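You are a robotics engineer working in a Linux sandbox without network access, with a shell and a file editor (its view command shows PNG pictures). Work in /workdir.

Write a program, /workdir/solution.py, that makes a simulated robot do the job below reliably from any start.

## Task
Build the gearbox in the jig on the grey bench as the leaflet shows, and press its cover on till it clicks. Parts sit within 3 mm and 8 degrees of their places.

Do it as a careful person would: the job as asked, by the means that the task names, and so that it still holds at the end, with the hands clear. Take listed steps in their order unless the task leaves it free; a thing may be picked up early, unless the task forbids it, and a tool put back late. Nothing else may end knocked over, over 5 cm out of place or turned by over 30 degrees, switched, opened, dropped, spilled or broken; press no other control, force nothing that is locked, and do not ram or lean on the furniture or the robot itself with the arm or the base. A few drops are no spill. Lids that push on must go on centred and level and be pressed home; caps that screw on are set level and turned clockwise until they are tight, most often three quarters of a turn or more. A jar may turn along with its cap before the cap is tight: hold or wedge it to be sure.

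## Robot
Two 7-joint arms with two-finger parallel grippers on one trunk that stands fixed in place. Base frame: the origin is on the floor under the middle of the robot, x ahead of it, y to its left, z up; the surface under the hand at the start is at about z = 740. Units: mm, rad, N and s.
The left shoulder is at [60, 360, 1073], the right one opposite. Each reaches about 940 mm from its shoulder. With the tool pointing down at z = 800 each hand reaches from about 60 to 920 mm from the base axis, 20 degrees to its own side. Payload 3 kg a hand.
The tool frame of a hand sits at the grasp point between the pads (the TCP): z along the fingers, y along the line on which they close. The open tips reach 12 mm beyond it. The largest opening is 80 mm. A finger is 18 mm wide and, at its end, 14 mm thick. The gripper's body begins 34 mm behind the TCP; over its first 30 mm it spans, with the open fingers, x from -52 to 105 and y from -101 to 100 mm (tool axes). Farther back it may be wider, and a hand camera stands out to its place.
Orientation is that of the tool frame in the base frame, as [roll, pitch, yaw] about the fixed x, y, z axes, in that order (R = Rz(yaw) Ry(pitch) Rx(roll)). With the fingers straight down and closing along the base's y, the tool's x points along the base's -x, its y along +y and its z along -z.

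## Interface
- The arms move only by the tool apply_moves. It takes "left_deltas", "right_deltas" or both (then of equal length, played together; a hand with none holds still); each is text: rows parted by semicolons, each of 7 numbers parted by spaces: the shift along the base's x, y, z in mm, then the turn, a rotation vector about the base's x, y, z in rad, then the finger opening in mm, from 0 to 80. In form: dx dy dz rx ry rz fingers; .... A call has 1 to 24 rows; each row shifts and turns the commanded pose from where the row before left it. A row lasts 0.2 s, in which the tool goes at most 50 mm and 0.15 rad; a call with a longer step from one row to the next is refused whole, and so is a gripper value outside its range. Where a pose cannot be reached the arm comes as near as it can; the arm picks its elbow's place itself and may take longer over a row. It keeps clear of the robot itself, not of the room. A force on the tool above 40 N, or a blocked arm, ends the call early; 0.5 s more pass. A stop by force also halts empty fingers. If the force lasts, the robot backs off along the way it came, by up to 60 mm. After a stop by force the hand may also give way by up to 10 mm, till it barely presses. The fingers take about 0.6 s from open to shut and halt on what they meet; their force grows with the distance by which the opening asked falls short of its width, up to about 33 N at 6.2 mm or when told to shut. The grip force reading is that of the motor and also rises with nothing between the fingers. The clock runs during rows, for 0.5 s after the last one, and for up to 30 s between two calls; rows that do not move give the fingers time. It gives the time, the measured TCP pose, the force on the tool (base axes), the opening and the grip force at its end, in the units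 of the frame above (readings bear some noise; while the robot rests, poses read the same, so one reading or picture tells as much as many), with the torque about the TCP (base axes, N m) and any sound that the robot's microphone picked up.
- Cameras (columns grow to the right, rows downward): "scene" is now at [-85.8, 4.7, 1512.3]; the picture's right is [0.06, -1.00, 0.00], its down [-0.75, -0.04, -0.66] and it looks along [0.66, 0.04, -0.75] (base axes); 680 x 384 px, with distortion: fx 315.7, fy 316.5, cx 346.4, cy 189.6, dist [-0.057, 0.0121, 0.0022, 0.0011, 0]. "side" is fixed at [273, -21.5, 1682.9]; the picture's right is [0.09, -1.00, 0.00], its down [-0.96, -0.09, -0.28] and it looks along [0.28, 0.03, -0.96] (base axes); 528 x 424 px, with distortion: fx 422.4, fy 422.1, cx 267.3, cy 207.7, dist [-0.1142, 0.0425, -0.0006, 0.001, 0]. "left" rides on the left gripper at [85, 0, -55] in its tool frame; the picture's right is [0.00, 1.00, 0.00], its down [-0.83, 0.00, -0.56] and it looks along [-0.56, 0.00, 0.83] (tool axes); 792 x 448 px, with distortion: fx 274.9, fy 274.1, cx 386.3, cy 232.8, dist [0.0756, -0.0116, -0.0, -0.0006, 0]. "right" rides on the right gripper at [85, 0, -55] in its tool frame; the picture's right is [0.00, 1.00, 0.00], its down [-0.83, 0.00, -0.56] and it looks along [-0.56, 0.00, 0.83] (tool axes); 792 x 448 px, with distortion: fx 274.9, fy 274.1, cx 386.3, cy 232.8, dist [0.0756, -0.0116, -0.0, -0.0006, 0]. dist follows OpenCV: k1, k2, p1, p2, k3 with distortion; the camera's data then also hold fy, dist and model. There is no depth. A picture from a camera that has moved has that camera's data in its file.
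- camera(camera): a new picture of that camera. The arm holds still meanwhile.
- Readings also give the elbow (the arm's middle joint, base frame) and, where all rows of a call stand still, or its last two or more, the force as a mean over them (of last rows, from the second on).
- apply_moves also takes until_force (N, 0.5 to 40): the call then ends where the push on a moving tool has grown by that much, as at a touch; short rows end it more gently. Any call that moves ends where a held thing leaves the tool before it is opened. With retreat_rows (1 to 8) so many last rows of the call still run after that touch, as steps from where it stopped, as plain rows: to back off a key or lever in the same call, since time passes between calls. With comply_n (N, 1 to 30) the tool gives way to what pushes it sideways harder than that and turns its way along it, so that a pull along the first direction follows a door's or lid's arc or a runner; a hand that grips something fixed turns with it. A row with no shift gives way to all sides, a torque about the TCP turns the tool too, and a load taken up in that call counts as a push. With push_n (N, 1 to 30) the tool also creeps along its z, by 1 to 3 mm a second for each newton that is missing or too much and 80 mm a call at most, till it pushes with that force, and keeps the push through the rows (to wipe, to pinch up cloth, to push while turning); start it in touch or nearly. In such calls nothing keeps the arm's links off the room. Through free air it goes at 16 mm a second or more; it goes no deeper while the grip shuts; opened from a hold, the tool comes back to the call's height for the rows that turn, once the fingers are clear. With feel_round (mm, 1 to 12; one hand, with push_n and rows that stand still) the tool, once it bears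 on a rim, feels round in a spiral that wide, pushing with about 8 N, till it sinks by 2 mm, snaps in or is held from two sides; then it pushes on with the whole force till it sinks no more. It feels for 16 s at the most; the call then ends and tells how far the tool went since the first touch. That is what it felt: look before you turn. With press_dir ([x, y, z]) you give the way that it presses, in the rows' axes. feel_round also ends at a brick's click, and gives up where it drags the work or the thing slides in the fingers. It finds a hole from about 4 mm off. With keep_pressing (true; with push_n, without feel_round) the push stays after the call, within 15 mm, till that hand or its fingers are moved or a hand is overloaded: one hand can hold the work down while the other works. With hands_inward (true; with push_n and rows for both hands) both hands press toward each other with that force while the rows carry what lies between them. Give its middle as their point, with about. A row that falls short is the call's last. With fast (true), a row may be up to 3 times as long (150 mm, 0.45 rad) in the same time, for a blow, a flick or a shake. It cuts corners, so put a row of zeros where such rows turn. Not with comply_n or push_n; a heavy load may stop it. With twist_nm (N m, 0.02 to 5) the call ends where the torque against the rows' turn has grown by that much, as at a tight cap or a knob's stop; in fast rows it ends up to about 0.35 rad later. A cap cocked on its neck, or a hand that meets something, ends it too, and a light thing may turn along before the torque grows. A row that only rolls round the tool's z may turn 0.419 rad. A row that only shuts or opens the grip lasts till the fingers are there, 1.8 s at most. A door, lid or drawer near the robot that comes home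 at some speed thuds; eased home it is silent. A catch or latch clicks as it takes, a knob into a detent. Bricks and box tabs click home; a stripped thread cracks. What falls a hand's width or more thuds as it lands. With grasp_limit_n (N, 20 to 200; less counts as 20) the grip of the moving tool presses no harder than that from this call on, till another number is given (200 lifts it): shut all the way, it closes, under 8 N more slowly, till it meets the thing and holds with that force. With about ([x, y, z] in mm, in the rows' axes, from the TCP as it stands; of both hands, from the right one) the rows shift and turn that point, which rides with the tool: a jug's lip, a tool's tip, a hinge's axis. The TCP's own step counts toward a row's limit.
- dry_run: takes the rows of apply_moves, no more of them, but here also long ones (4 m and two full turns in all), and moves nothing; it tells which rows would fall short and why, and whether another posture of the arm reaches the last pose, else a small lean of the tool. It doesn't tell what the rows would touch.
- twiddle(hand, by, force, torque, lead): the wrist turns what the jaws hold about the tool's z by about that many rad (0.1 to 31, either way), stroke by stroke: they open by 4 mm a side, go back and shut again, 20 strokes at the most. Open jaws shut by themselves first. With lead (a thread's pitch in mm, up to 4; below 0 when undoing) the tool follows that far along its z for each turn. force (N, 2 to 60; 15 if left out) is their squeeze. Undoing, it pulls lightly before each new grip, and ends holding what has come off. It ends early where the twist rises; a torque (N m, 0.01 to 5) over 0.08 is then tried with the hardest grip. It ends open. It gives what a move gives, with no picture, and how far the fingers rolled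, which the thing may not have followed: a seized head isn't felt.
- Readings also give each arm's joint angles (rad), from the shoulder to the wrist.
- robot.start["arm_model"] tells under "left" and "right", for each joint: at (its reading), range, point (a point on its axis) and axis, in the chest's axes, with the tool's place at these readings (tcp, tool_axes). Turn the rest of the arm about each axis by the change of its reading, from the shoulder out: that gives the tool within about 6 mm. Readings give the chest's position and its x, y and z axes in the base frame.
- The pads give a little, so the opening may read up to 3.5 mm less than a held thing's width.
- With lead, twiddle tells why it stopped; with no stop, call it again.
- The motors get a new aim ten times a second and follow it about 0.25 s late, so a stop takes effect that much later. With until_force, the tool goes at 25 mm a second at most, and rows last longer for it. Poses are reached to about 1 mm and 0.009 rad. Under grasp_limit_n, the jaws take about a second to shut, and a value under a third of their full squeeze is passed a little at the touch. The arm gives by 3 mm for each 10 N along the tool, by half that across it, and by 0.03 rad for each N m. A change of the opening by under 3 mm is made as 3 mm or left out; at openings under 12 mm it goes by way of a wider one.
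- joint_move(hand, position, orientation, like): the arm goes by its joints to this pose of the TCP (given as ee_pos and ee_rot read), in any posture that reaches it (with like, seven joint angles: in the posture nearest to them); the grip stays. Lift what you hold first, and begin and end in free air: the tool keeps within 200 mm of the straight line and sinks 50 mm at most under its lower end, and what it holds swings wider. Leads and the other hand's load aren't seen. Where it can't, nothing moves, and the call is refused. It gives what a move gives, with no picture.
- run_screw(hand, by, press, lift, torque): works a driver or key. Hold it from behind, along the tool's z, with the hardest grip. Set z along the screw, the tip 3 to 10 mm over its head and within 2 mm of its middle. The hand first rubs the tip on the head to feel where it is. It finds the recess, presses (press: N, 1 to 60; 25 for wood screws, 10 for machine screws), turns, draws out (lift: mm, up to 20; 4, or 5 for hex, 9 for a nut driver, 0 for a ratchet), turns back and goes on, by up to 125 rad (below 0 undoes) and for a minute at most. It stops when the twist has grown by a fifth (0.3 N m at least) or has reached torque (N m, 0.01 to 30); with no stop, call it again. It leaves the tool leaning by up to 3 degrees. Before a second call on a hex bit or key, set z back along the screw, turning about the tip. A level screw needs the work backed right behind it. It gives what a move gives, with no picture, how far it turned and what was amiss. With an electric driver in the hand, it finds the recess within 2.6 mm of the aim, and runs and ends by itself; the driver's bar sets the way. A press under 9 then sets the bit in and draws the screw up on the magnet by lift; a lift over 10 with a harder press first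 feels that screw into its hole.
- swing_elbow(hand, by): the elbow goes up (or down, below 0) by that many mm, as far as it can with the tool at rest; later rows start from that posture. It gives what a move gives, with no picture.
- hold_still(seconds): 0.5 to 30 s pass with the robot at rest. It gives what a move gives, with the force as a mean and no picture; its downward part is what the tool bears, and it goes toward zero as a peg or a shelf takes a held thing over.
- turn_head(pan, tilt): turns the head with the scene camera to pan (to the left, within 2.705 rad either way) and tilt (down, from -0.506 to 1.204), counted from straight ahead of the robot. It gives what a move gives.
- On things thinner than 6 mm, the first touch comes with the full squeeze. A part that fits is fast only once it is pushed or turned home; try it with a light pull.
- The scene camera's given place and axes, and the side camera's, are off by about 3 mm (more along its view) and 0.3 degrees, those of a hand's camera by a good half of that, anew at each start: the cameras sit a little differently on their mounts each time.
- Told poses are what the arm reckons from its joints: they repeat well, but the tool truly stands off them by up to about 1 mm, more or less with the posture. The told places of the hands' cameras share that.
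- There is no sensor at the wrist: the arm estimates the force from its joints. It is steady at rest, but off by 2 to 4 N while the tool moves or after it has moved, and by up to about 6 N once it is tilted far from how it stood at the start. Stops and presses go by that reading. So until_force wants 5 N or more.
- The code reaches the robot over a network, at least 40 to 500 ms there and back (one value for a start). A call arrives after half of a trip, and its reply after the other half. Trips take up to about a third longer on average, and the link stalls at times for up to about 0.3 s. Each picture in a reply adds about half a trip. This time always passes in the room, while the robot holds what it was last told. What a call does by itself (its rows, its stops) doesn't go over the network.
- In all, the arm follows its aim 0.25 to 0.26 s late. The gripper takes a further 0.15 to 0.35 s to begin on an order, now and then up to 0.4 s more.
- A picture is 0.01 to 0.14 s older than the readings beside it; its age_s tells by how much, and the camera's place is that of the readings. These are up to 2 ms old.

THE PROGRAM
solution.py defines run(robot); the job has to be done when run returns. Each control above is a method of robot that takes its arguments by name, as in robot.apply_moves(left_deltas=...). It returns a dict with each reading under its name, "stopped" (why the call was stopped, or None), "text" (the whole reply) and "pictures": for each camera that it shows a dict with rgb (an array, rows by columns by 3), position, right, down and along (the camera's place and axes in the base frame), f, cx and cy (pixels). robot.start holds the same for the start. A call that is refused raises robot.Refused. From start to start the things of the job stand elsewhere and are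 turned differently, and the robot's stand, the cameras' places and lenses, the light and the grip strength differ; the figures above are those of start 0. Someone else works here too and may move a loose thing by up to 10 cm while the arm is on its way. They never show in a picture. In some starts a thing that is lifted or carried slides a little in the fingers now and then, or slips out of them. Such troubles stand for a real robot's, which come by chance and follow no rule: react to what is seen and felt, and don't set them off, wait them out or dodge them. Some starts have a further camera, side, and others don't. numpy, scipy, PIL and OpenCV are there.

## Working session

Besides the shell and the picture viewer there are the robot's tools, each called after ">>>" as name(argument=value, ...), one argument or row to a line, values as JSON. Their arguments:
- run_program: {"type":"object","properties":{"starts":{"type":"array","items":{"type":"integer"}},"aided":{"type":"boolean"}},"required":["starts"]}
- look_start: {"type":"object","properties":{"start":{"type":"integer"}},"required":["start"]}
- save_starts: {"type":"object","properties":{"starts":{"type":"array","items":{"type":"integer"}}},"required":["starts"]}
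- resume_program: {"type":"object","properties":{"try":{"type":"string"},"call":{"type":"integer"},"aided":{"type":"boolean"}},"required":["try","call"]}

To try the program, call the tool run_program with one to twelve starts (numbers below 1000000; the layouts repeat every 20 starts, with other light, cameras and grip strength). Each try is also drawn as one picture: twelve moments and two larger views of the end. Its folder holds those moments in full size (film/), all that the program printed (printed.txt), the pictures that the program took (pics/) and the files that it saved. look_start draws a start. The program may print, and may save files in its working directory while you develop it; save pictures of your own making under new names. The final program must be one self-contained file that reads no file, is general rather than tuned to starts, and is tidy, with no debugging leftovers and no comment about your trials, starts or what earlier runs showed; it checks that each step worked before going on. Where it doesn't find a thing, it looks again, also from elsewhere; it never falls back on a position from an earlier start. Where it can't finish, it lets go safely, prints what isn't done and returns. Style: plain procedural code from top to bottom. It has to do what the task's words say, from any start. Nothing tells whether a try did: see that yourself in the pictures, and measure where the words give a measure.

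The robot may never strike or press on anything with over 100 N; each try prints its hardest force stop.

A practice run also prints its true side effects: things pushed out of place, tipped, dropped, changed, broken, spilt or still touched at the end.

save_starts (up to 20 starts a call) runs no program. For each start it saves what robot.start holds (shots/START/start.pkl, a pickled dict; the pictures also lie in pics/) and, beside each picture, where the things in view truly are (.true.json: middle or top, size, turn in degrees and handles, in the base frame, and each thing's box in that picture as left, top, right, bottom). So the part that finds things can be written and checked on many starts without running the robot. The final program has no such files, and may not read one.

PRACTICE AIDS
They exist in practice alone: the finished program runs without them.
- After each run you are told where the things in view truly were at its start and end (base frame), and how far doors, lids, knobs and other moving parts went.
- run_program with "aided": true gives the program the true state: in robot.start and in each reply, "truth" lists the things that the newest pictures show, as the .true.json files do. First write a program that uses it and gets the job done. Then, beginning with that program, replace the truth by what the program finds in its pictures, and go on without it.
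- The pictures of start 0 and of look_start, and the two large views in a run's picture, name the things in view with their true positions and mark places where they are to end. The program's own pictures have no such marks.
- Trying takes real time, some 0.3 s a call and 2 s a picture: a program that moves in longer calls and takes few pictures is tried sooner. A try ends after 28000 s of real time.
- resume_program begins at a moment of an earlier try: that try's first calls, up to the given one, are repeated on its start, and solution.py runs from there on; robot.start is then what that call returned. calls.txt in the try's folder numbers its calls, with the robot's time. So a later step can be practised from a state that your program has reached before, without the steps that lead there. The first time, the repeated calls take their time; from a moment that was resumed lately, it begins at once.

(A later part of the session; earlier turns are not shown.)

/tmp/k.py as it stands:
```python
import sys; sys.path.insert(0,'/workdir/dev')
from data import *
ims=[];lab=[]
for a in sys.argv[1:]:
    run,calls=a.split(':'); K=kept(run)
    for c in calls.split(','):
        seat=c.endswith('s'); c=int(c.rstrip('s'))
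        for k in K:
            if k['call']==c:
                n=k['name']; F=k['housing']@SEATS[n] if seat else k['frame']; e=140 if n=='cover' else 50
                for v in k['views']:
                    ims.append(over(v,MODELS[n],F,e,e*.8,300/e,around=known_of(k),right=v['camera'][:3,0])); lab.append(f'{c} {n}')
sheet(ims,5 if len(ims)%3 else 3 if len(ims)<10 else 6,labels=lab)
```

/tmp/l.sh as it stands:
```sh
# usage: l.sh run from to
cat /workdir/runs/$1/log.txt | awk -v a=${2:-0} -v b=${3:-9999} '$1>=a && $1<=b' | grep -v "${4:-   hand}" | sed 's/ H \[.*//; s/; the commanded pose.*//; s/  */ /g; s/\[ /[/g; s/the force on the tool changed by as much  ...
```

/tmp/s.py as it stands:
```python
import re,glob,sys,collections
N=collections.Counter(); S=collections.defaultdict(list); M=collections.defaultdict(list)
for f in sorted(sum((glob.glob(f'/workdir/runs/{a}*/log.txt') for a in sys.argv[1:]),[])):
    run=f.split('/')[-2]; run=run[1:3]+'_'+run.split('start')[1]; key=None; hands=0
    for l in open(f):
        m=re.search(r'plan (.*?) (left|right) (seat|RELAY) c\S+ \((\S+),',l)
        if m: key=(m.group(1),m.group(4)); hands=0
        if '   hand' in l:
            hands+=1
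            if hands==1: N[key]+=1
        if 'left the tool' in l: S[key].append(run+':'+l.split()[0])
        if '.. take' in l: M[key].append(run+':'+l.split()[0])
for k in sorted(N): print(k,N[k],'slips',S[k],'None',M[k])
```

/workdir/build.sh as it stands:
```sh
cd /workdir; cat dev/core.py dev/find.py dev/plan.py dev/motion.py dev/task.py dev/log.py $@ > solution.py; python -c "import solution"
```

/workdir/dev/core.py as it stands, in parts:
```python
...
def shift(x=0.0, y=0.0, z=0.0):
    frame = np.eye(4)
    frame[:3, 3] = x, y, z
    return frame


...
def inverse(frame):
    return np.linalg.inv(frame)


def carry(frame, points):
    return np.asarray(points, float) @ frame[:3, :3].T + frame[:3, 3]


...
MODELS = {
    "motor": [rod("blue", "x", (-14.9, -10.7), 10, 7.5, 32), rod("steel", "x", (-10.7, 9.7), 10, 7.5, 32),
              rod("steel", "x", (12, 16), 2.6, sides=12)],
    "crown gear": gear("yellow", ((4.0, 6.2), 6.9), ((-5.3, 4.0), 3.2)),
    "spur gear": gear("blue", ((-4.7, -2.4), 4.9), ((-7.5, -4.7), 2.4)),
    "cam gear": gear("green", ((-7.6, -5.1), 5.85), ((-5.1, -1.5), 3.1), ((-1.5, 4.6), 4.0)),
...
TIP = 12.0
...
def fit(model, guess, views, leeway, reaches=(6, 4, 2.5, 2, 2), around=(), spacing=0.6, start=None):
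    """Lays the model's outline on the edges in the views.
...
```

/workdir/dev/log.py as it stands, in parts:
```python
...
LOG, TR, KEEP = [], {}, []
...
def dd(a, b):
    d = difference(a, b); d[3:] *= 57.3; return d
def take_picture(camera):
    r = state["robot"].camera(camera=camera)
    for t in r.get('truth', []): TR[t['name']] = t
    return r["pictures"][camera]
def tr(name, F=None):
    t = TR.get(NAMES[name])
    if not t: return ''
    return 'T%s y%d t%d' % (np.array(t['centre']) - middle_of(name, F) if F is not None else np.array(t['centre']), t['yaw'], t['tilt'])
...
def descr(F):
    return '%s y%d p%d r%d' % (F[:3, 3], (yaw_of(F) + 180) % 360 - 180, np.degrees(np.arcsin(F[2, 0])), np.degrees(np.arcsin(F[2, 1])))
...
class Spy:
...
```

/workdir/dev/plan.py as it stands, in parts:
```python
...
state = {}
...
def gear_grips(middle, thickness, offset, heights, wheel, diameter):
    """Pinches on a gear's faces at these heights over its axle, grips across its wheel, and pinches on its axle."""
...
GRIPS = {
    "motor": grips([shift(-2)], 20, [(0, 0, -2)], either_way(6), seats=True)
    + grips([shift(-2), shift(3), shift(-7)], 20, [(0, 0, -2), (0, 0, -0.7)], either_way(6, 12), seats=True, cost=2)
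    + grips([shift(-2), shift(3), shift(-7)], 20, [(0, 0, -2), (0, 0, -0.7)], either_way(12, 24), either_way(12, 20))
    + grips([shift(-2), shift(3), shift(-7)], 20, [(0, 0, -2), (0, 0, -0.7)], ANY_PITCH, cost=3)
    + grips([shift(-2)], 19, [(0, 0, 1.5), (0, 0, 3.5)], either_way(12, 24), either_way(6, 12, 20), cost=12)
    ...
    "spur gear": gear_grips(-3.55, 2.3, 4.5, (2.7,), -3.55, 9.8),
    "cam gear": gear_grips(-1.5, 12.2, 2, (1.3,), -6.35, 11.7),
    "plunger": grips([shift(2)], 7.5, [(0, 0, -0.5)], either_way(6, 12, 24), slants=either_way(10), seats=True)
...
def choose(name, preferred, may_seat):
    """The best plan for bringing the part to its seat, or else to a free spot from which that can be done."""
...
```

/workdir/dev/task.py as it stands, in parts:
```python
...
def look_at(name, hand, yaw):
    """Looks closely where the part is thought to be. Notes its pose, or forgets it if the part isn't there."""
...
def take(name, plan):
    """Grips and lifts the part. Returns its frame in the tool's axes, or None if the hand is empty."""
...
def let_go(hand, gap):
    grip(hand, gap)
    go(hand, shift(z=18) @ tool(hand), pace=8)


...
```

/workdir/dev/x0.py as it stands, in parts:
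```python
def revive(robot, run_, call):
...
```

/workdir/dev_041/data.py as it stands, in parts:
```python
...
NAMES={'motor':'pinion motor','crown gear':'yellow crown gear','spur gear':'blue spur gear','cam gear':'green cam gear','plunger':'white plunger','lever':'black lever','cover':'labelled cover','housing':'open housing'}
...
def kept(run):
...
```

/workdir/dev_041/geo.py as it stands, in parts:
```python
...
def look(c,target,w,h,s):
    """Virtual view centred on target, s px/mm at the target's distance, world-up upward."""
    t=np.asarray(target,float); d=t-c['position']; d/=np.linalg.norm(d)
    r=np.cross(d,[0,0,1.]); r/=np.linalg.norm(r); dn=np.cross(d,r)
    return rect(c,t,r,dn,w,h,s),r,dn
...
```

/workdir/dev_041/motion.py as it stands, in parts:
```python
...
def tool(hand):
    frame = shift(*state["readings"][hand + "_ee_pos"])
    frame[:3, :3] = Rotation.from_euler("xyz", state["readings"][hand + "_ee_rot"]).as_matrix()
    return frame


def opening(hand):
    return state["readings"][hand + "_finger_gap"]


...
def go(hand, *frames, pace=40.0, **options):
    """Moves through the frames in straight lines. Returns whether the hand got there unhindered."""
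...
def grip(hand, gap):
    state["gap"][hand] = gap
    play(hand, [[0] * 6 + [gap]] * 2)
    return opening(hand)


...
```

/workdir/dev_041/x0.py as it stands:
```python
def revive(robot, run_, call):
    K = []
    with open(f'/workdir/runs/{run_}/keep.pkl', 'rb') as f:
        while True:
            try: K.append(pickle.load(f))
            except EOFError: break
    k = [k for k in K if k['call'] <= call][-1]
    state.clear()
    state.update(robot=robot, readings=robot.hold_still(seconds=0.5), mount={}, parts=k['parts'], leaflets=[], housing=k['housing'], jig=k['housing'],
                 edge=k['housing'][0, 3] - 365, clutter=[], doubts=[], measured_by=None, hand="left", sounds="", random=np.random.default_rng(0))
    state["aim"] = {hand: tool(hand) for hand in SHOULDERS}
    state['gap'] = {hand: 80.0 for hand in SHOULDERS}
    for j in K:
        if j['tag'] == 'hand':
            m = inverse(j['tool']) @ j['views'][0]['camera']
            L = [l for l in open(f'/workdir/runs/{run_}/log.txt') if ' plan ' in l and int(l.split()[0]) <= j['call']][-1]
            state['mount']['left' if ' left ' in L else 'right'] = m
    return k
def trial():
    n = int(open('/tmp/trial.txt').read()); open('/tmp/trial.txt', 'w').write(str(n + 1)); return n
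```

```bash
cd /workdir; sh /tmp/l.sh 063_start84 150 500 xxx; echo; sh /tmp/l.sh 063_start91 250 600 xxx; grep -h final runs/063*/log.txt
```

```text
 150 247 hand [-0.1 0.6 0. ] [-0. -0.3 0.7] 0.80 gap 19.1 T[0.7 0.3 0.6] y-58 t90 
 165 270 look motor left ['0.59', '0.67'] at [543.8 27.3 747.2]  T[0.2 0.2 0.8] y-89 t0
 167 270 plan motor left seat c0.0 (20, 26) take [543.8 29.3 757.2] y-88 p0 r0 put [665. 69.8 773.2] y-89 p0 r0 drop 6.2
 170 280 hand [0.4 0.1 2.1] [0. -0.2 -0.1] 0.67 gap 26.4 T[0.2 0.2 0.8] y-89 t0 
 181 291 hand [-0. 0.5 1.8] [0. -0.4 0.1] 0.86 gap 18.9 T[-0. 0.2 0.8] y-89 t1 
 184 295 hand [-0.1 0.6 3.2] [-0. -0.3 -0. ] 0.97 gap 18.9 T[-0.1 -0.2 0.8] y-89 t1 Hagain [-1.4 -0.3 0.1] 0.92
 214 329 look motor left ['1.02'] SEAT [-0.3 -0.6 -0.3 -0.3 -0. -0.2] T[0.1 0.6 0.3] y-90 t0
 223 341 look crown gear left ['0.98'] at [549.1 -114.4 744.6]  T[-0.1 0.4 0.4] y71 t26
 225 341 plan crown gear left RELAY c17.0 (13.8, 19.8) take [544.1 -113.2 756.5] y166 p2 r0 put [563.2 30.1 756.5] y0 p23 r0 drop -10.7
 228 346 hand [-0. 0.1 -0.2] [-0. 0. 0.1] 0.95 gap 19.8 T[-0.1 0.4 0.4] y71 t26 
 232 350 hand [-0.2 0.7 -1.4] [-0.1 0. 0.1] 0.83 gap 12.5 T[0.9 0.4 1.4] y73 t25 
 254 382 look crown gear left ['0.96'] at [551.4 29.8 744.9]  T[0.6 0.2 0.1] y-94 t26
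 256 382 plan crown gear left seat c0.3 (2.2, 8.2) take [550.2 27.8 761.6] y-88 p0 r22 put [669.9 45.5 777.8] y-89 p0 r0 drop 4.0
 259 387 hand [0.1 0.2 -1.2] [-0.1 0. 0.1] 0.96 gap 7.9 T[0.6 0.2 0.1] y-94 t26 
 270 398 hand [-0.1 -0.2 -1.2] [0.1 0. 0.1] 0.90 gap 1.1 T[0.6 0.2 0.1] y-94 t26 
 273 402 hand [-0.1 -0.1 -1. ] [-0. 0. 0.] 0.83 gap 1.1 T[0.4 0.5 -0.7] y-89 t15 Hagain [-0.6 0. 0.1] 0.75
 289 421 look crown gear left ['0.90'] SEAT [-0. 0.1 0.4 -1.6 -0.1 -1. ] T[0.3 0.7 -0.5] y-90 t22
 305 439 look spur gear left ['0.99'] at [624.7 247.3 760.6]  T[0.3 -0.3 -0.6] y-90 t0
 307 439 plan spur gear left seat c5.1 (2.3, 8.3) take [620.9 242.7 775.2] y-89 p0 r1 put [661.5 34.4 777.4] y-89 p0 r0 drop 4.5
 310 443 hand [0.3 -0.1 -0.1] [-0.1 -0. 0. ] 0.88 gap 9.0 T[0.3 -0.3 -0.6] y-90 t0 
 319 452 hand [0. -0.2 -0.1] [-0. -0. -0.] 0.52 gap 1.1 T[0.1 -0.4 -0.7] y-90 t1 
 322 457 hand [0.1 -0.1 1. ] [0. 0. 0.] 0.58 gap 1.1 T[-0.5 -0.6 -0.2] y-91 t1 Hagain [-0.7 0.1 -0.1] 0.96
 336 473 look spur gear left ['0.89'] SEAT [0. -0.1 0.5 0.7 -0.1 -0. ] T[0.2 0.3 -0.4] y-89 t22
 345 483 look cam gear left ['0.91'] at [624.9 163.1 760.1]  T[0.1 -0.1 -0.1] y-90 t0
 347 483 plan cam gear left RELAY c17.5 (11.7, 17.7) take [618.6 163.1 770.1] y0 p0 r0 put [547.7 29.9 756.3] y0 p0 r0 drop -11.7
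 350 488 hand [-0.1 -0.4 0.3] [-0. 0. 0.] 0.67 gap 17.6 T[0.1 -0.1 -0.1] y-90 t0 
 361 499 hand [-0.3 0.6 -0.4] [-0. 0. -0.] 0.09 gap 9.9 T[0.1 -0.1 0.9] y-90 t0 
 382 526 look cam gear left ['0.89'] at [554.8 28.4 744.6]  T[0.2 0.6 0.4] y-90 t15
 384 526 plan cam gear left seat c0.2 (12.2, 18.2) take [555.8 26.5 757.9] y-88 p0 r-10 put [663. 28.2 775.1] y-89 p0 r0 drop 4.0
 387 530 hand [0.1 -0. 0.3] [-0.1 0. -0.1] 0.65 gap 18.0 T[0.2 0.6 0.4] y-90 t15 
 401 546 .. take ['cam gear'] None
 418 569 look cam gear right ['0.05'] at [554.8 28.4 744.6]  T[-157.8 458.6 251.4] y-12 t29
 418 569 .. look_at ['cam gear', 'right'] False
 490 658 .. search ['cam gear'] False
 492 664 final mot[-1 0 0 -1 0] cro[0 0 0 -1 0] spu[0 0 0 0 0] cam[-441 -260 236 88 0] plu[103 -42 3 -1 0] lev[173 10 -9 53 25] cov[161 77 -15 -2 30]
 492 664 end 1316

 253 424 hand [-0.1 -0.1 -0.5] [-0. -0. -0.] 0.33 gap 11.5 T[0.3 0.5 -0.5] y-87 t19 
 256 429 hand [-0.1 -0.3 1.2] [-0.1 0. -0. ] 0.97 gap 11.5 T[0.2 -0.3 0.5] y-90 t14 Hagain [-0.7 -0.3 -0.1] 0.61
 281 464 look cam gear left ['1.01'] SEAT [0. -0.3 0.2 -0.2 -0. 0.4] T[-0.3 -0.2 -0.3] y-89 t22
 297 486 look plunger left ['0.94'] at [625.1 -110. 756.6]  T[-0.1 0.1 0.4] y90 t0
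 299 486 plan plunger left seat c1.8 (7.5, 13.5) take [625.1 -107.9 768.1] y-90 p0 r0 put [665.6 -4.2 773.2] y-90 p0 r0 drop 7.5
 302 493 hand [0.1 0.4 -1.7] [-0. 0. 0.1] 0.92 gap 13.6 T[-0.1 0.1 0.4] y90 t0 
 313 508 hand [0. 0.1 -0.8] [-0. -0. -0.1] 0.62 gap 6.2 T[-0.3 0.2 0.3] y90 t0 
 316 512 hand [-0. 0.4 -1.9] [-0. 0.1 -0. ] 0.77 gap 6.2 T[-0.1 -0.1 -0.4] y90 t1 Hagain [-0.5 -0.1 -0.1] 0.63
 348 557 look plunger left ['0.91'] SEAT [-0.4 0.5 0.5 -0.3 -0.1 0.3] T[-0. -0.4 -0.6] y90 t0
 364 582 look lever left ['0.77', '0.72'] at [710.9 5. 749.5]  T[-0.1 -0.2 0.3] y1 t25
 366 582 plan lever left seat c12.2 (6.4, 12.4) take [715.4 7. 760.2] y3 p13 r-8 put [670.8 17.8 775. ] y-90 p-11 r0 drop 6.0
 369 601 hand [0.3 -0.1 3.2] [-0.2 -0. -0.2] 0.69 gap 12.2 T[-0.1 -0.2 0.3] y1 t25 
 383 620 hand [0.1 -0.4 4.8] [0. 0.2 0. ] 0.67 gap 5.5 T[-0.1 0.4 0.2] y1 t25 
 386 627 hand [0.1 -0. 0.7] [0. 0. 0.2] 0.98 gap 5.5 T[-0.3 0.6 -0.3] y-89 t3 Hagain [0.1 0.1 -0.1] 0.71
 407 657 look lever left ['0.76', '0.73'] SEAT [0.4 0.2 0.1 0.3 -0.6 0.8] T[-0.2 0.1 0.3] y-89 t0
 414 678 look motor left ['0.99'] SEAT [-0.6 0.9 -0. -0.3 0.3 0.2] T[-0.4 0.2 -0.1] y-90 t0
 421 688 look crown gear left ['0.83', '0.77'] SEAT [0.1 0.3 0.6 -1.9 0. -0.5] T[0.2 -0.5 -0.8] y-90 t22
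 428 704 look spur gear left ['0.87'] SEAT [-0.3 0.7 0.2 -0.1 -0. -0.6] T[-0.3 -0.4 -0.2] y-90 t22
 435 714 look cam gear left ['0.97'] SEAT [0.2 -0.3 0.1 -0. 0. 0.3] T[0.7 -0.2 -0. ] y-89 t22
 442 725 look plunger left ['0.95'] SEAT [-0.1 0.5 0.6 -0.3 -0.6 0.6] T[0.1 -0.6 -0.5] y90 t0
 449 737 look lever left ['0.77', '0.77'] SEAT [0.5 0.3 -0.2 0.2 -1.6 1. ] T[-0. 0.1 0.4] y-89 t0
 466 778 look cover right ['1.02'] at [673.3 -184.5 740.2]  T[-0.2 -0.5 -0.9] y-96 t0
 468 778 plan cover right seat c3.3 (24, 27.5) take [675.3 -164.6 755.7] y83 p0 r0 put [665.5 49.6 779.9] y89 p0 r0 drop 4.0
 471 784 hand [-0.2 -0. 0. ] [-0.2 0.1 -0.1] 0.97 gap 27.4 T[-0.2 -0.5 -0.9] y-96 t0 
 477 792 hand [-0.2 0.5 -0.2] [-0.5 0.2 -0.2] 0.95 gap 23.0 T[0.6 -0.5 0.1] y-97 t1 
 480 798 hand [-0.1 0.6 -0.1] [-0.6 0.2 -0.2] 0.94 gap 23.0 T[0. -0.1 -0. ] y-90 t1 
 504 832 look cover right ['0.94'] SEAT [0.1 -0.4 1.2 -0.3 -0.2 -2.9] T[0. -0.6 -0.4] y-93 t0
 507 837 !!  {'until_force': 5} stopped in row 2 (right hand): touch
 507 838 press 5 10.0 None [0.1, -1.0, 1.7]
 508 840 press 15 9.5 None [-3.0, -2.7, 15.1]
 509 840 !!  {'push_n': 25} None snap
 509 843 press 25 8.2 snap [-8.8, -6.2, 24.9]
 512 851 final mot[-2 1 0 -2 0] cro[-2 0 0 1 0] spu[-1 0 0 -1 0] cam[-2 1 0 1 0] plu[-1 -1 0 9 0] lev[-2 0 1 -4 0] cov[-1 0 -1 -3 0]
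 512 851 end 1492
 492  664 final mot[-1  0  0 -1  0] cro[ 0  0  0 -1  0] spu[0 0 0 0 0] cam[-441 -260  236   88    0] plu[103 -42   3  -1   0] lev[173  10  -9  53  25] cov[161  77 -15  -2  30]
 546  882 final mot[-1  0  0 -1  0] cro[0 0 0 0 0] spu[0 0 0 0 0] cam[0 0 0 0 0] plu[-1  0  0  3  0] lev[-1  0  1  0  0] cov[-1  0 -1 -1  0]
 739 1013 final mot[0 0 0 0 0] cro[0 0 0 0 0] spu[0 1 0 1 0] cam[0 1 0 0 0] plu[1 0 0 0 0] lev[0 1 1 0 0] cov[ 0  0 -1  0  0]
 624  866 final mot[0 1 0 0 0] cro[ 0  0  0 -1  0] spu[-1  0  0  0  0] cam[ 0  0  0 -1  0] plu[0 0 0 0 0] lev[0 1 1 0 0] cov[ 0  0 -1  0  0]
 622  899 final mot[0 0 0 0 0] cro[0 0 0 0 0] spu[0 1 0 0 0] cam[ 0  1  0 -1  0] plu[1 0 0 0 0] lev[-1  1  1  1  0] cov[-1  0 -1  0  0]
 488  598 final mot[ 0  1  0 -1  0] cro[ 0 -1  0  0  0] spu[ 0  0  0 -1  0] cam[2 0 0 2 0] plu[1 0 0 0 0] lev[0 0 1 0 0] cov[ 1  0 -1  0  0]
 586 1025 final mot[ 0  0  0 -1  0] cro[0 0 0 0 0] spu[ 0  1  0 -1  0] cam[0 1 0 0 0] plu[0 0 0 0 0] lev[0 1 1 0 0] cov[ 0  0 -1  0  0]
 512  851 final mot[-2  1  0 -2  0] cro[-2  0  0  1  0] spu[-1  0  0 -1  0] cam[-2  1  0  1  0] plu[-1 -1  0  9  0] lev[-2  0  1 -4  0] cov[-1  0 -1 -3  0]
 563  806 final mot[0 0 0 0 0] cro[-1  0  0  0  0] spu[1 0 0 0 0] cam[0 0 0 0 0] plu[1 0 0 0 0] lev[0 0 1 0 0] cov[ 0  0 -1  0  0]
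 500  827 final mot[0 1 0 1 0] cro[0 0 0 0 0] spu[0 0 0 2 0] cam[0 0 0 0 0] plu[0 0 0 0 0] lev[0 1 1 0 0] cov[ 0  0 -1  0  0]
 580  747 final mot[ 0  0  0 -1  0] cro[0 0 0 0 0] spu[0 1 0 1 0] cam[0 0 0 0 0] plu[-1 -1  0  2  0] lev[ 0  0  1 -1  0] cov[ 0  0 -1 -1  0]
 515  819 final mot[-1  0  0  1  0] cro[0 0 0 0 0] spu[-1  1  0 -1  0] cam[0 1 0 1 0] plu[ 0 -1  0  2  0] lev[-1  0  1 -1  0] cov[-1  0 -1  1  0]
```

```bash
cd /workdir; for d in runs/055* runs/063*; do echo -n "$d "; grep "look cover.*SEAT" $d/log.txt | sed 's/.*SEAT//; s/ H .*//; s/  */ /g' | tr '\n' '|'; grep -h " final" $d/log.txt | sed 's/.*plu/plu/; s/  */ /g' | tr '\n' ' '; echo; done; OMP_NUM_THREADS=1 python /tmp/s.py 063; sed -n 478,506p runs/063_start91/calls.txt | tr '\n' ';'
```

```text
runs/055_start72  [-0.3 0.2 1.2 -0.5 -0.1 -1.9] T[ 0.4 0.2 -0.2] y-92 t0|
runs/055_start73  [ 0.5 0.3 1.4 0.8 -0. 0.1] T[-0.4 -0.1 -0.3] y-89 t0|
runs/055_start74  [-0.4 -1.9 4.7 4.1 -2.1 0.6] T[-0.5 -0.6 -0.6] y-90 t4| [-0.1 0. 1.3 0.6 -0.4 -0. ] T[ 0.3 -0.1 -0.3] y-90 t0|
runs/055_start75  [ 0.1 -0.3 1.7 0.8 -0.4 0.6] T[ 0.1 -0.1 -0.5] y-90 t0|
runs/055_start76 
runs/055_start77  [-0.5 2.3 2. -2.6 3.1 0.4] T[0.3 0.3 0.1] y-89 t3| [-1.2 0. 1. 1.6 0.1 -0. ] T[-0.2 -0.6 0.1] y-90 t0|
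runs/055_start78 
runs/055_start79  [-0. -0.2 0.9 -1. 0.5 -0.3] T[ 0.8 0.4 -0.1] y-90 t0|
runs/055_start80  [ 0. -0. 0.8 -1.4 0.6 -0.3] T[ 0. -0.5 0. ] y-91 t0|
runs/055_start81  [-0.3 -0.8 1.7 0.1 0. -1.2] T[ 0.4 -0.1 -0.8] y-91 t0|
runs/055_start82 
runs/055_start83  [-0.6 -0.1 1.5 -0.6 -0.5 -0.2] T[ 0.3 -0.8 0. ] y-90 t0|
runs/063_start84 plu[103 -42 3 -1 0] lev[173 10 -9 53 25] cov[161 77 -15 -2 30] 
runs/063_start85  [-1.3 0.5 0.8 0. 0.7 -0.3] T[-0.5 -1.2 0. ] y-91 t0|plu[-1 0 0 3 0] lev[-1 0 1 0 0] cov[-1 0 -1 -1 0] 
runs/063_start86  [ 0. -0.1 1.2 -2.7 0.4 -0.4] T[-0.2 0.2 -0.5] y-90 t0|plu[1 0 0 0 0] lev[0 1 1 0 0] cov[ 0 0 -1 0 0] 
runs/063_start87  [-0.4 0.8 1.3 1.6 -0.4 -0.2] T[ 0.3 -0.3 -0.4] y-90 t0|plu[0 0 0 0 0] lev[0 1 1 0 0] cov[ 0 0 -1 0 0] 
runs/063_start88  [-0.6 -0.1 1.4 -0.8 -0.6 -0.1] T[-1. -0.1 -0.8] y-90 t0|plu[1 0 0 0 0] lev[-1 1 1 1 0] cov[-1 0 -1 0 0] 
runs/063_start89  [-0.1 -0. 1.2 -1.7 -0. -0.1] T[-0.1 0.5 0.3] y-90 t0|plu[1 0 0 0 0] lev[0 0 1 0 0] cov[ 1 0 -1 0 0] 
runs/063_start90  [ 0.5 -0.3 1.6 -0.4 0.1 0.1] T[ 0.7 -0.4 -0.5] y-90 t0|plu[0 0 0 0 0] lev[0 1 1 0 0] cov[ 0 0 -1 0 0] 
runs/063_start91  [ 0.1 -0.4 1.2 -0.3 -0.2 -2.9] T[ 0. -0.6 -0.4] y-93 t0|plu[-1 -1 0 9 0] lev[-2 0 1 -4 0] cov[-1 0 -1 -3 0] 
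runs/063_start92  [ 0.6 0. 0.9 -4. -0.2 0. ] T[-0.2 -0.3 0.1] y-90 t0|plu[1 0 0 0 0] lev[0 0 1 0 0] cov[ 0 0 -1 0 0] 
runs/063_start93  [-0.3 -0.3 0.8 1. 0.2 0.4] T[-0.2 0.5 0.1] y-90 t0|plu[0 0 0 0 0] lev[0 1 1 0 0] cov[ 0 0 -1 0 0] 
runs/063_start94  [ 1.3 2.7 2.8 0.1 2. -0.8] T[ 0. -0.6 -0.9] y-91 t3| [ 0.5 -0.1 1.5 0.7 -0.4 -1. ] T[-0.1 0.4 -0.6] y-91 t0|plu[-1 -1 0 2 0] lev[ 0 0 1 -1 0] cov[ 0 0 -1 -1 0] 
runs/063_start95  [-0.1 -0. 1.7 1.7 -0.2 0.8] T[-0.2 0.2 -0.3] y-89 t0|plu[ 0 -1 0 2 0] lev[-1 0 1 -1 0] cov[-1 0 -1 1 0] 
('cam gear', '11.7') 14 slips [] None ['63_88:245', '63_88:282']
('cam gear', '12.2') 15 slips [] None ['63_84:401', '63_87:289']
('cover', '24') 14 slips ['63_95:458'] None ['63_95:460']
('cover', '72.1') 4 slips [] None []
('crown gear', '13.8') 3 slips [] None []
('crown gear', '2.2') 16 slips [] None ['63_86:150', '63_86:169', '63_86:192', '63_86:231']
('lever', '13') 1 slips [] None []
('lever', '28.6') 4 slips [] None ['63_85:358']
('lever', '6.4') 11 slips [] None []
('motor', '20') 16 slips ['63_84:71'] None []
('plunger', '7.5') 11 slips [] None []
('spur gear', '2.3') 13 slips ['63_87:180'] None []
478 794.7 s apply_moves;479 797.8 s apply_moves;480 798.2 s camera;481 799.0 s camera;482 800.6 s apply_moves;483 801.9 s apply_moves;484 803.2 s apply_moves;485 804.5 s apply_moves;486 805.8 s apply_moves;487 807.1 s apply_moves;488 808.4 s apply_moves;489 809.7 s apply_moves;490 811.0 s apply_moves;491 812.3 s apply_moves;492 813.6 s apply_moves;493 814.9 s apply_moves;494 816.2 s apply_moves;495 817.5 s apply_moves;496 819.5 s apply_moves;497 821.3 s apply_moves;498 823.4 s apply_moves;499 825.7 s apply_moves;500 826.1 s camera;501 828.8 s apply_moves;502 829.2 s camera;503 831.7 s apply_moves;504 832.1 s camera;505 834.6 s apply_moves;506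 836.9 s apply_moves;
```

```bash
cd /workdir; sed -n 386,403p runs/063_start84/calls.txt | tr '\n' ';'; ls runs/063_start84/pics | tail -50 | tr '\n' ' '; OMP_NUM_THREADS=1 python /tmp/k.py 063_start91:480,504 063_start84:387
```

```text
386 530.5 s apply_moves;387 530.6 s camera;388 532.2 s apply_moves;389 533.2 s apply_moves;390 534.2 s apply_moves;391 535.3 s apply_moves;392 536.3 s apply_moves;393 537.3 s apply_moves;394 538.3 s apply_moves;395 539.3 s apply_moves;396 540.3 s apply_moves;397 541.4 s apply_moves;398 542.4 s apply_moves;399 543.6 s apply_moves;400 545.0 s apply_moves;401 546.4 s apply_moves;402 550.5 s apply_moves;403 550.6 s dry_run;476_right.json 476_right.png 478_right.json 478_right.png 480_right.json 480_right.png 482_right.json 482_right.png 484_right.json 484_right.png 489_left.json 489_left.png 491_left.json 491_left.png 493_left.json 493_left.png 495_left.json 495_left.png 497_left.json 497_left.png 501_right.json 501_right.png 503_right.json 503_right.png 505_right.json 505_right.png 507_right.json 507_right.png 509_right.json 509_right.png 513_left.json 513_left.png 515_left.json 515_left.png 517_left.json 517_left.png 520_left.json 520_left.png 522_left.json 522_left.png 526_right.json 526_right.png 528_right.json 528_right.png 530_right.json 530_right.png 532_right.json 532_right.png 534_right.json 534_right.png 
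```

View /tmp/a.png

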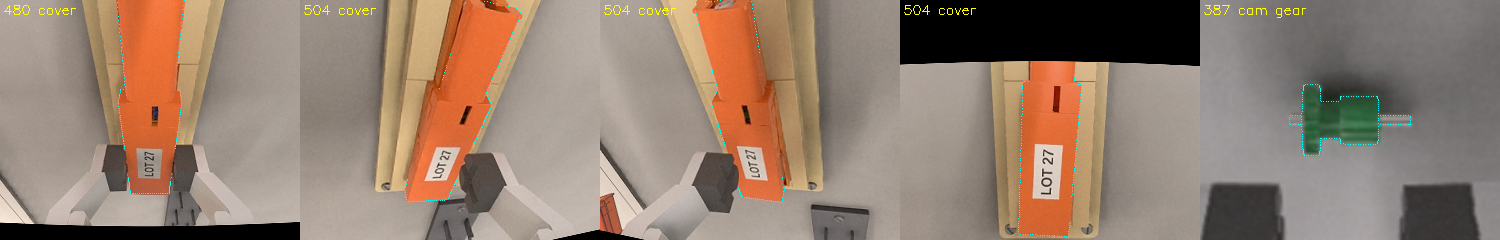

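```bash
cd /tmp; cat > t.py <<'E'
import sys; sys.path.insert(0,'/workdir/dev')
from data import *
for k in kept('063_start91'):
    if k['call'] in (449,480,504):
        print(k['call'],{n[:8]:(t['centre'],t['yaw'],t['tilt']) for n,t in k['truth'].items() if n in NAMES.values()})
E
OMP_NUM_THREADS=1 python t.py; cd /workdir; cat > dev/x.py <<'E'
def run(robot):
    k = revive(Spy(robot), '063_start84', 387); name = 'cam gear'; hand = 'left'
    state['gap'][hand] = 18.2
    F = k['frame']
    print('tool in part', carry(inverse(F), carry(tool(hand), (0, 0, TIP))), descr(tool(hand)))
    ims = [take_picture(hand)['rgb']]; print(opening(hand), tr(name, F))
    for g in (9.2, 18.2):
        grip(hand, g); ims.append(take_picture(hand)['rgb']); print(opening(hand), state['readings']['left_finger_force'], state['readings']['left_wrist_force'], tr(name, F))
    go(hand, shift(z=18) @ tool(hand), pace=8); ims.append(take_picture(hand)['rgb']); print(tr(name, F))
    grip(hand, 60); ims.append(take_picture(hand)['rgb']); print(tr(name, F))
    cv2.imwrite('seq.png', np.hstack([cv2.resize(i[150:290, 300:480, ::-1], None, fx=2, fy=2, interpolation=cv2.INTER_CUBIC) for i in ims]))
E
sh build.sh dev/x0.py dev/x.py
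```

```text
449 {'pinion m': ([666.0, 68.0, 757.0], -90.0, 0), 'yellow c': ([666.0, 47.0, 758.0], -90.0, 22), 'blue spu': ([666.0, 39.0, 758.0], -90.0, 22), 'green ca': ([666.0, 30.0, 758.0], -89.0, 22), 'white pl': ([665.0, -7.0, 754.0], 90.0, 0), 'black le': ([671.0, 12.0, 757.0], -89.0, 0), 'labelled': ([673.0, -185.0, 744.0], -96.0, 0), 'open hou': ([666.0, 30.0, 754.0], -90.0, 0)}
480 {'pinion m': ([666.0, 68.0, 757.0], -90.0, 0), 'yellow c': ([666.0, 47.0, 758.0], -90.0, 22), 'blue spu': ([666.0, 39.0, 758.0], -90.0, 22), 'green ca': ([666.0, 30.0, 758.0], -89.0, 22), 'white pl': ([665.0, -7.0, 754.0], 90.0, 0), 'black le': ([671.0, 12.0, 757.0], -89.0, 0), 'labelled': ([666.0, 30.0, 780.0], -90.0, 1), 'open hou': ([666.0, 30.0, 754.0], -90.0, 0)}
504 {'pinion m': ([665.0, 67.0, 757.0], -92.0, 0), 'yellow c': ([664.0, 47.0, 758.0], -89.0, 22), 'blue spu': ([664.0, 38.0, 758.0], -91.0, 22), 'green ca': ([665.0, 30.0, 758.0], -89.0, 22), 'white pl': ([663.0, -7.0, 754.0], 99.0, 0), 'black le': ([670.0, 12.0, 757.0], -94.0, 1), 'labelled': ([665.0, 29.0, 766.0], -93.0, 0), 'open hou': ([665.0, 29.0, 754.0], -90.0, 0)}
```

>>> resume_program(
  try="063_start84",
  call=398,
  aided=true,
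)

```text
start 84: the program ran to its end; ended at 550 s after 10 calls; force stops 0; side effects: none; picture: runs/064_start84/film.png
truly, at the start (base frame, mm): pinion motor middle [583.0, 64.0, 748.0], turned 60.0 degrees; yellow crown gear middle [549.0, -114.0, 745.0], turned 71.0 degrees; blue spur gear middle [625.0, 247.0, 760.0], turned -90.0 degrees; green cam gear middle [625.0, 163.0, 760.0], turned -90.0 degrees; white plunger middle [625.0, -110.0, 757.0], turned 90.0 degrees; black lever middle [684.0, -160.0, 747.0], turned 144.0 degrees; labelled cover middle [745.0, -130.0, 750.0], turned -91.0 degrees; pond disc middle [650.0, -355.0, 754.0], turned -90.0 degrees; open housing middle [665.0, 30.0, 754.0], turned -90.0 degrees; orange fish middle [780.0, -310.0, 759.0], turned -140.0 degrees; orange fish middle [780.0, -354.0, 759.0], turned -90.0 degrees
truly, at the end (base frame, mm): pinion motor middle [664.0, 68.0, 757.0], turned -90.0 degrees; yellow crown gear middle [665.0, 48.0, 758.0], turned -90.0 degrees; blue spur gear middle [665.0, 39.0, 758.0], turned -89.0 degrees; green cam gear middle [554.0, 26.0, 744.0], turned -88.0 degrees; white plunger middle [625.0, -110.0, 757.0], turned 90.0 degrees; black lever middle [684.0, -160.0, 747.0], turned 144.0 degrees; labelled cover middle [745.0, -130.0, 750.0], turned -91.0 degrees; open housing middle [665.0, 30.0, 754.0], turned -89.0 degrees; gearbox leaflet middle [921.0, 17.0, 873.0], turned -102.0 degrees; game motor middle [616.0, -731.0, 748.0], turned -4.0 degrees; pond disc middle [650.0, -355.0, 754.0], turned -90.0 degrees; game tub middle [665.0, -569.0, 755.0], turned -90.0 degrees; orange fish middle [780.0, -310.0, 759.0], turned -140.0 degrees; orange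 fish middle [780.0, -354.0, 759.0], turned -90.0 degrees
tool in part [ 2.3 -1.5  1. ] [555.8  26.1 757.6] y-88 p0 r-10
18.0 T[-0.8 -0.4 -0.6] y-90 t18
14.1 19.1 [0.9, 0.8, 0.2] T[ 1.2 -0.4  2.4] y-100 t47
18.0 0.1 [0.7, 0.9, 0.1] T[-0.8 -2.4 -0.6] y-88 t46
T[-0.8 -2.4 -0.6] y-88 t46
T[-0.8 -2.4 -0.6] y-88 t46
```

```bash
cd /workdir; cat > dev/x.py <<'E'
def run(robot):
    k = revive(Spy(robot), '063_start84', 387); name = 'cam gear'; hand = 'left'
    state['parts'][name] = k['frame']
    for h in (2.9, 2.5, 2.1, 1.7, 2.1, 1.7):
        GRIPS[name] = gear_grips(-1.5, 12.2, 2, (h,), -6.35, 11.7)
        grip(hand, 80)
        look_at(name, hand, -88)
        plan = choose(name, hand, True); plan['slack'] = 9
        if not plan['seats']: print('no seat plan'); break
        F = state['parts'][name]
        held = take(name, plan)
        if held is None: print(h, 'None'); continue
        v = look(hand)
        seen, share = fit(MODELS[name], tool(hand) @ held, [v], (1.5, 0.3, 1.5, 3, 0.3, 3), spacing=0.4)
        print(h, 'held', opening(hand), dd(tool(hand) @ held, seen), '%.2f' % share, tr(name, tool(hand) @ held))
        go(hand, shift(z=0.5) @ plan['take'], pace=6); let_go(hand, 18.2)
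E
sh build.sh dev/x0.py dev/x.py
```

```text
(no output)
```

>>> resume_program(
  try="063_start84",
  call=387,
  aided=true,
)

```text
start 84: the program ran to its end; ended at 711 s after 155 calls; force stops 0; side effects: none; picture: runs/065_start84/film.png
truly, at the start (base frame, mm): pinion motor middle [583.0, 64.0, 748.0], turned 60.0 degrees; yellow crown gear middle [549.0, -114.0, 745.0], turned 71.0 degrees; blue spur gear middle [625.0, 247.0, 760.0], turned -90.0 degrees; green cam gear middle [625.0, 163.0, 760.0], turned -90.0 degrees; white plunger middle [625.0, -110.0, 757.0], turned 90.0 degrees; black lever middle [684.0, -160.0, 747.0], turned 144.0 degrees; labelled cover middle [745.0, -130.0, 750.0], turned -91.0 degrees; pond disc middle [650.0, -355.0, 754.0], turned -90.0 degrees; open housing middle [665.0, 30.0, 754.0], turned -90.0 degrees; orange fish middle [780.0, -310.0, 759.0], turned -140.0 degrees; orange fish middle [780.0, -354.0, 759.0], turned -90.0 degrees
truly, at the end (base frame, mm): pinion motor middle [664.0, 68.0, 757.0], turned -90.0 degrees; yellow crown gear middle [665.0, 48.0, 758.0], turned -90.0 degrees; blue spur gear middle [665.0, 39.0, 758.0], turned -89.0 degrees; green cam gear middle [549.0, 26.0, 744.0], turned -90.0 degrees; white plunger middle [625.0, -110.0, 757.0], turned 90.0 degrees; black lever middle [684.0, -160.0, 747.0], turned 144.0 degrees; labelled cover middle [745.0, -130.0, 750.0], turned -91.0 degrees; open housing middle [665.0, 30.0, 754.0], turned -89.0 degrees; gearbox leaflet middle [921.0, 17.0, 873.0], turned -102.0 degrees; game motor middle [616.0, -731.0, 748.0], turned -4.0 degrees; pond disc middle [650.0, -355.0, 754.0], turned -90.0 degrees; game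 tub middle [665.0, -569.0, 755.0], turned -90.0 degrees; orange fish middle [780.0, -310.0, 759.0], turned -140.0 degrees; orange fish middle [780.0, -354.0, 759.0], turned -90.0 degrees
2.9 held 11.7 [ 1.1 -0.3 -1.  -3.1 -0.  -1.6] 0.61 T[-0.2  0.  -0.6] y-90 t16
2.5 held 11.7 [ 0.8 -0.2 -0.9 -3.2 -0.  -1.6] 0.60 T[-0.6 -0.6 -0.6] y-91 t15
2.1 held 11.7 [ 0.8 -0.3 -0.6 -3.3 -0.  -1.2] 0.69 T[0.3 0.9 0.3] y-91 t20
1.7 held 11.7 [ 0.9 -0.2 -0.4 -3.3 -0.  -1.6] 0.49 T[0.2 0.4 0.6] y-91 t19
2.1 held 11.7 [ 0.7 -0.2 -0.2 -2.6 -0.  -1.9] 0.64 T[0.6 0.2 0.1] y-90 t19
1.7 held 11.7 [ 0.4 -0.2 -0.1 -2.5 -0.  -1.9] 0.69 T[0.1 0.3 0.3] y-90 t19
```

```bash
cd /workdir; sed -i 's/gear_grips(-1.5, 12.2, 2, (1.3,), -6.35, 11.7)/gear_grips(-1.5, 12.2, 2, (1.9,), -6.35, 11.7)/' dev/plan.py; sh /tmp/l.sh 063_start86 130 300 xxx; cat > dev/x.py <<'E'
def show(tag, hand):
    r = state['robot'].camera(camera='side' if 'side' in state['robot'].start['pictures'] else hand)
    v = look(hand)
    print(tag, dd(H0, tool(hand) @ held0), opening(hand), state['readings'][hand + '_wrist_force'], ' '.join('%s%s/%d/%d' % (n[:3], np.array(TR[NAMES[n]]['centre']) - [660, 0, 750], TR[NAMES[n]]['yaw'], TR[NAMES[n]]['tilt']) for n in ('cover', 'housing', 'plunger', 'lever') if NAMES[n] in TR))
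    ims.append(v['rgb'])
def run(robot):
    global H0, held0, ims
    k = revive(Spy(robot), '063_start91', 480); name = 'cover'; hand = 'right'; ims = []
    H0 = k['housing']; held0 = inverse(k['tool']) @ k['frame']
    state['gap'][hand] = 20
    show('start', hand)
    grip(hand, 27.5); show('open', hand)
    go(hand, shift(z=18) @ tool(hand), pace=8); show('up', hand)
    cv2.imwrite('seq.png', np.hstack([cv2.resize(i[0:330, 290:490, ::-1], None, fx=2, fy=2, interpolation=cv2.INTER_CUBIC) for i in ims]))
E
sh build.sh dev/x0.py dev/x.py
```

```text
 132 199 look crown gear left ['0.92'] at [734.4 118. 744.7]  T[0.6 -0. 0.3] y48 t22
 134 199 plan crown gear left seat c7.5 (2.2, 8.2) take [728.4 117.6 762.2] y40 p-22 r3 put [620. -4.3 777.9] y-90 p0 r0 drop 4.0
 137 204 hand [0.1 0.1 0.5] [-0.1 0. 0.1] 0.81 gap 7.7 T[0.6 -0. 0.3] y48 t22 
 150 219 .. take ['crown gear'] None
 159 228 look crown gear left ['0.97'] at [737.6 115.7 744.6]  T[0.4 0.3 0.4] y43 t26
 161 228 plan crown gear left seat c5.6 (2.2, 8.2) take [734. 118.3 762.6] y34 p-11 r1 put [620. -4.3 777.9] y-90 p0 r0 drop 4.0
 164 233 hand [-0.3 0. -0.4] [-0.1 -0. 0.1] 0.98 gap 9.0 T[0.4 0.3 0.4] y43 t26 
 169 239 .. take ['crown gear'] None
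 178 248 look crown gear left ['0.22', '0.90'] at [743.8 110.2 744.7]  T[0.2 -0.2 0.3] y38 t26
 180 248 plan crown gear left seat c7.1 (2.2, 8.2) take [740.6 113. 762.7] y28 p-11 r2 put [620. -4.3 777.9] y-90 p0 r0 drop 4.0
 183 257 hand [0.2 0.1 0.6] [-0.2 -0. 0.2] 0.98 gap 7.7 T[0.2 -0.2 0.3] y38 t26 
 192 268 .. take ['crown gear'] None
 201 277 look crown gear left ['0.94'] at [744.8 109.5 744.4]  T[0.2 -0.5 0.6] y38 t26
 203 277 plan crown gear left seat c8.6 (2.2, 8.2) take [741.5 112.4 762.3] y29 p-11 r1 put [620. -4.3 777.9] y-90 p0 r0 drop 4.0
 208 288 .. nudge ['crown gear'] True
 217 296 look crown gear left ['0.21', '0.84'] at [727.6 117.9 744.8]  T[0.4 0.1 0.2] y59 t26
 219 296 plan crown gear left seat c5.9 (2.2, 8.2) take [723.3 119.6 762.7] y49 p-11 r1 put [620. -4.3 777.9] y-90 p0 r0 drop 4.0
 222 307 hand [0.4 -0.1 0.6] [-0. 0. 0.2] 0.92 gap 9.0 T[0.4 0.1 0.2] y59 t26 
 231 318 .. take ['crown gear'] None
 240 326 look crown gear left ['0.92'] at [732.5 114.5 744.3]  T[0.5 0.5 0.7] y55 t26
 242 326 plan crown gear left seat c9.2 (2.2, 8.2) take [726.7 113.8 761.9] y41 p-21 r4 put [620. -4.3 777.9] y-90 p0 r0 drop 4.0
 245 331 hand [0.3 0.2 0.3] [-0.2 0. 0.1] 0.83 gap 7.9 T[0.5 0.5 0.7] y55 t26 
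 252 338 hand [-0.2 0.8 -2.2] [-0. -0. -0.] 0.78 gap 1.1 T[0.3 -0.2 0.2] y40 t17 
 256 346 hand [-0.2 -0.2 0.4] [-0.2 0. 0.1] 0.95 gap 1.1 T[-0.3 -0.7 -0.5] y-92 t38 Hagain [-1.6 0.1 -0.2] 0.85
 272 364 look crown gear left ['0.85'] SEAT [0.2 -0.5 0.4 -1.5 -0. -0.4] T[-0.4 0.4 -0.4] y-90 t22
 288 380 look spur gear left ['1.02'] at [574.8 197.2 760.9]  T[0.2 -0.2 -0.9] y-90 t0
 290 380 plan spur gear left seat c5.4 (2.3, 8.3) take [571. 192.7 775.5] y-89 p0 r1 put [611.4 -15. 777.9] y-90 p0 r0 drop 5.0
 293 385 hand [0. -0.2 -0.2] [-0.1 -0. 0.1] 0.95 gap 7.9 T[0.2 -0.2 -0.9] y-90 t0 
 298 390 hand [0. -0.3 -0.7] [0.1 -0. -0.1] 0.82 gap 1.1 T[0.4 -0.2 -0.8] y-91 t0 
```

>>> resume_program(
  try="063_start91",
  call=495,
  aided=true,
)

```text
start 91: the program ran to its end; ended at 826 s after 9 calls; force stops 0; side effects: none; picture: runs/066_start91/film.png
truly, at the start (base frame, mm): pinion motor middle [700.0, 174.0, 748.0], turned -172.0 degrees; yellow crown gear middle [600.0, 126.0, 745.0], turned 139.0 degrees; blue spur gear middle [625.0, 247.0, 760.0], turned -90.0 degrees; green cam gear middle [625.0, 163.0, 760.0], turned -90.0 degrees; white plunger middle [625.0, -110.0, 757.0], turned 90.0 degrees; black lever middle [715.0, 5.0, 747.0], turned 1.0 degrees; labelled cover middle [673.0, -185.0, 744.0], turned -96.0 degrees; pond disc middle [650.0, -355.0, 754.0], turned -90.0 degrees; open housing middle [665.0, 30.0, 754.0], turned -90.0 degrees; gearbox leaflet middle [896.0, 80.0, 873.0], turned -96.0 degrees; orange fish middle [780.0, -310.0, 759.0], turned -140.0 degrees; orange fish middle [780.0, -354.0, 759.0], turned -90.0 degrees; orange fish middle [780.0, -398.0, 759.0], turned -40.0 degrees
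truly, at the end (base frame, mm): pinion motor middle [665.0, 67.0, 757.0], turned -88.0 degrees; yellow crown gear middle [665.0, 47.0, 758.0], turned -88.0 degrees; blue spur gear middle [666.0, 39.0, 758.0], turned -89.0 degrees; green cam gear middle [666.0, 30.0, 758.0], turned -89.0 degrees; white plunger middle [664.0, -7.0, 754.0], turned 90.0 degrees; black lever middle [671.0, 12.0, 757.0], turned -93.0 degrees; labelled cover middle [665.0, 35.0, 766.0], turned -90.0 degrees; open housing middle [666.0, 30.0, 754.0], turned -90.0 degrees; gearbox leaflet middle [896.0, 80.0, 873.0], turned -96.0 degrees; orange fish middle [780.0, -310.0, 759.0], turned -140.0 degrees; pond disc middle [650.0, -355.0, 754.0], turned -90.0 degrees; orange fish middle [780.0, -354.0, 759.0], turned -90.0 degrees
start [ 0.6  0.1  3.3  0.5 -0.2  0.2] 23.0 [-0.5, -0.6, 0.5] cov[ 6. 29. 18.]/-90/1 hou[ 6. 30.  4.]/-90/0 plu[ 5. -7.  4.]/90/0 lev[11. 12.  7.]/-89/0
open [ 0.6 -0.   3.3  0.5 -0.2  0.2] 26.9 [-0.7, -0.8, 0.5] cov[ 5. 35. 16.]/-90/3 hou[ 6. 30.  4.]/-90/0 plu[ 4. -7.  4.]/90/0 lev[11. 12.  7.]/-93/0
up [-0.   0.1 20.9  0.5 -0.2  0.2] 26.9 [-1.7, -0.4, -0.6] cov[ 5. 35. 16.]/-90/3 hou[ 6. 30.  4.]/-90/0 plu[ 4. -7.  4.]/90/0 lev[11. 12.  7.]/-93/0
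```

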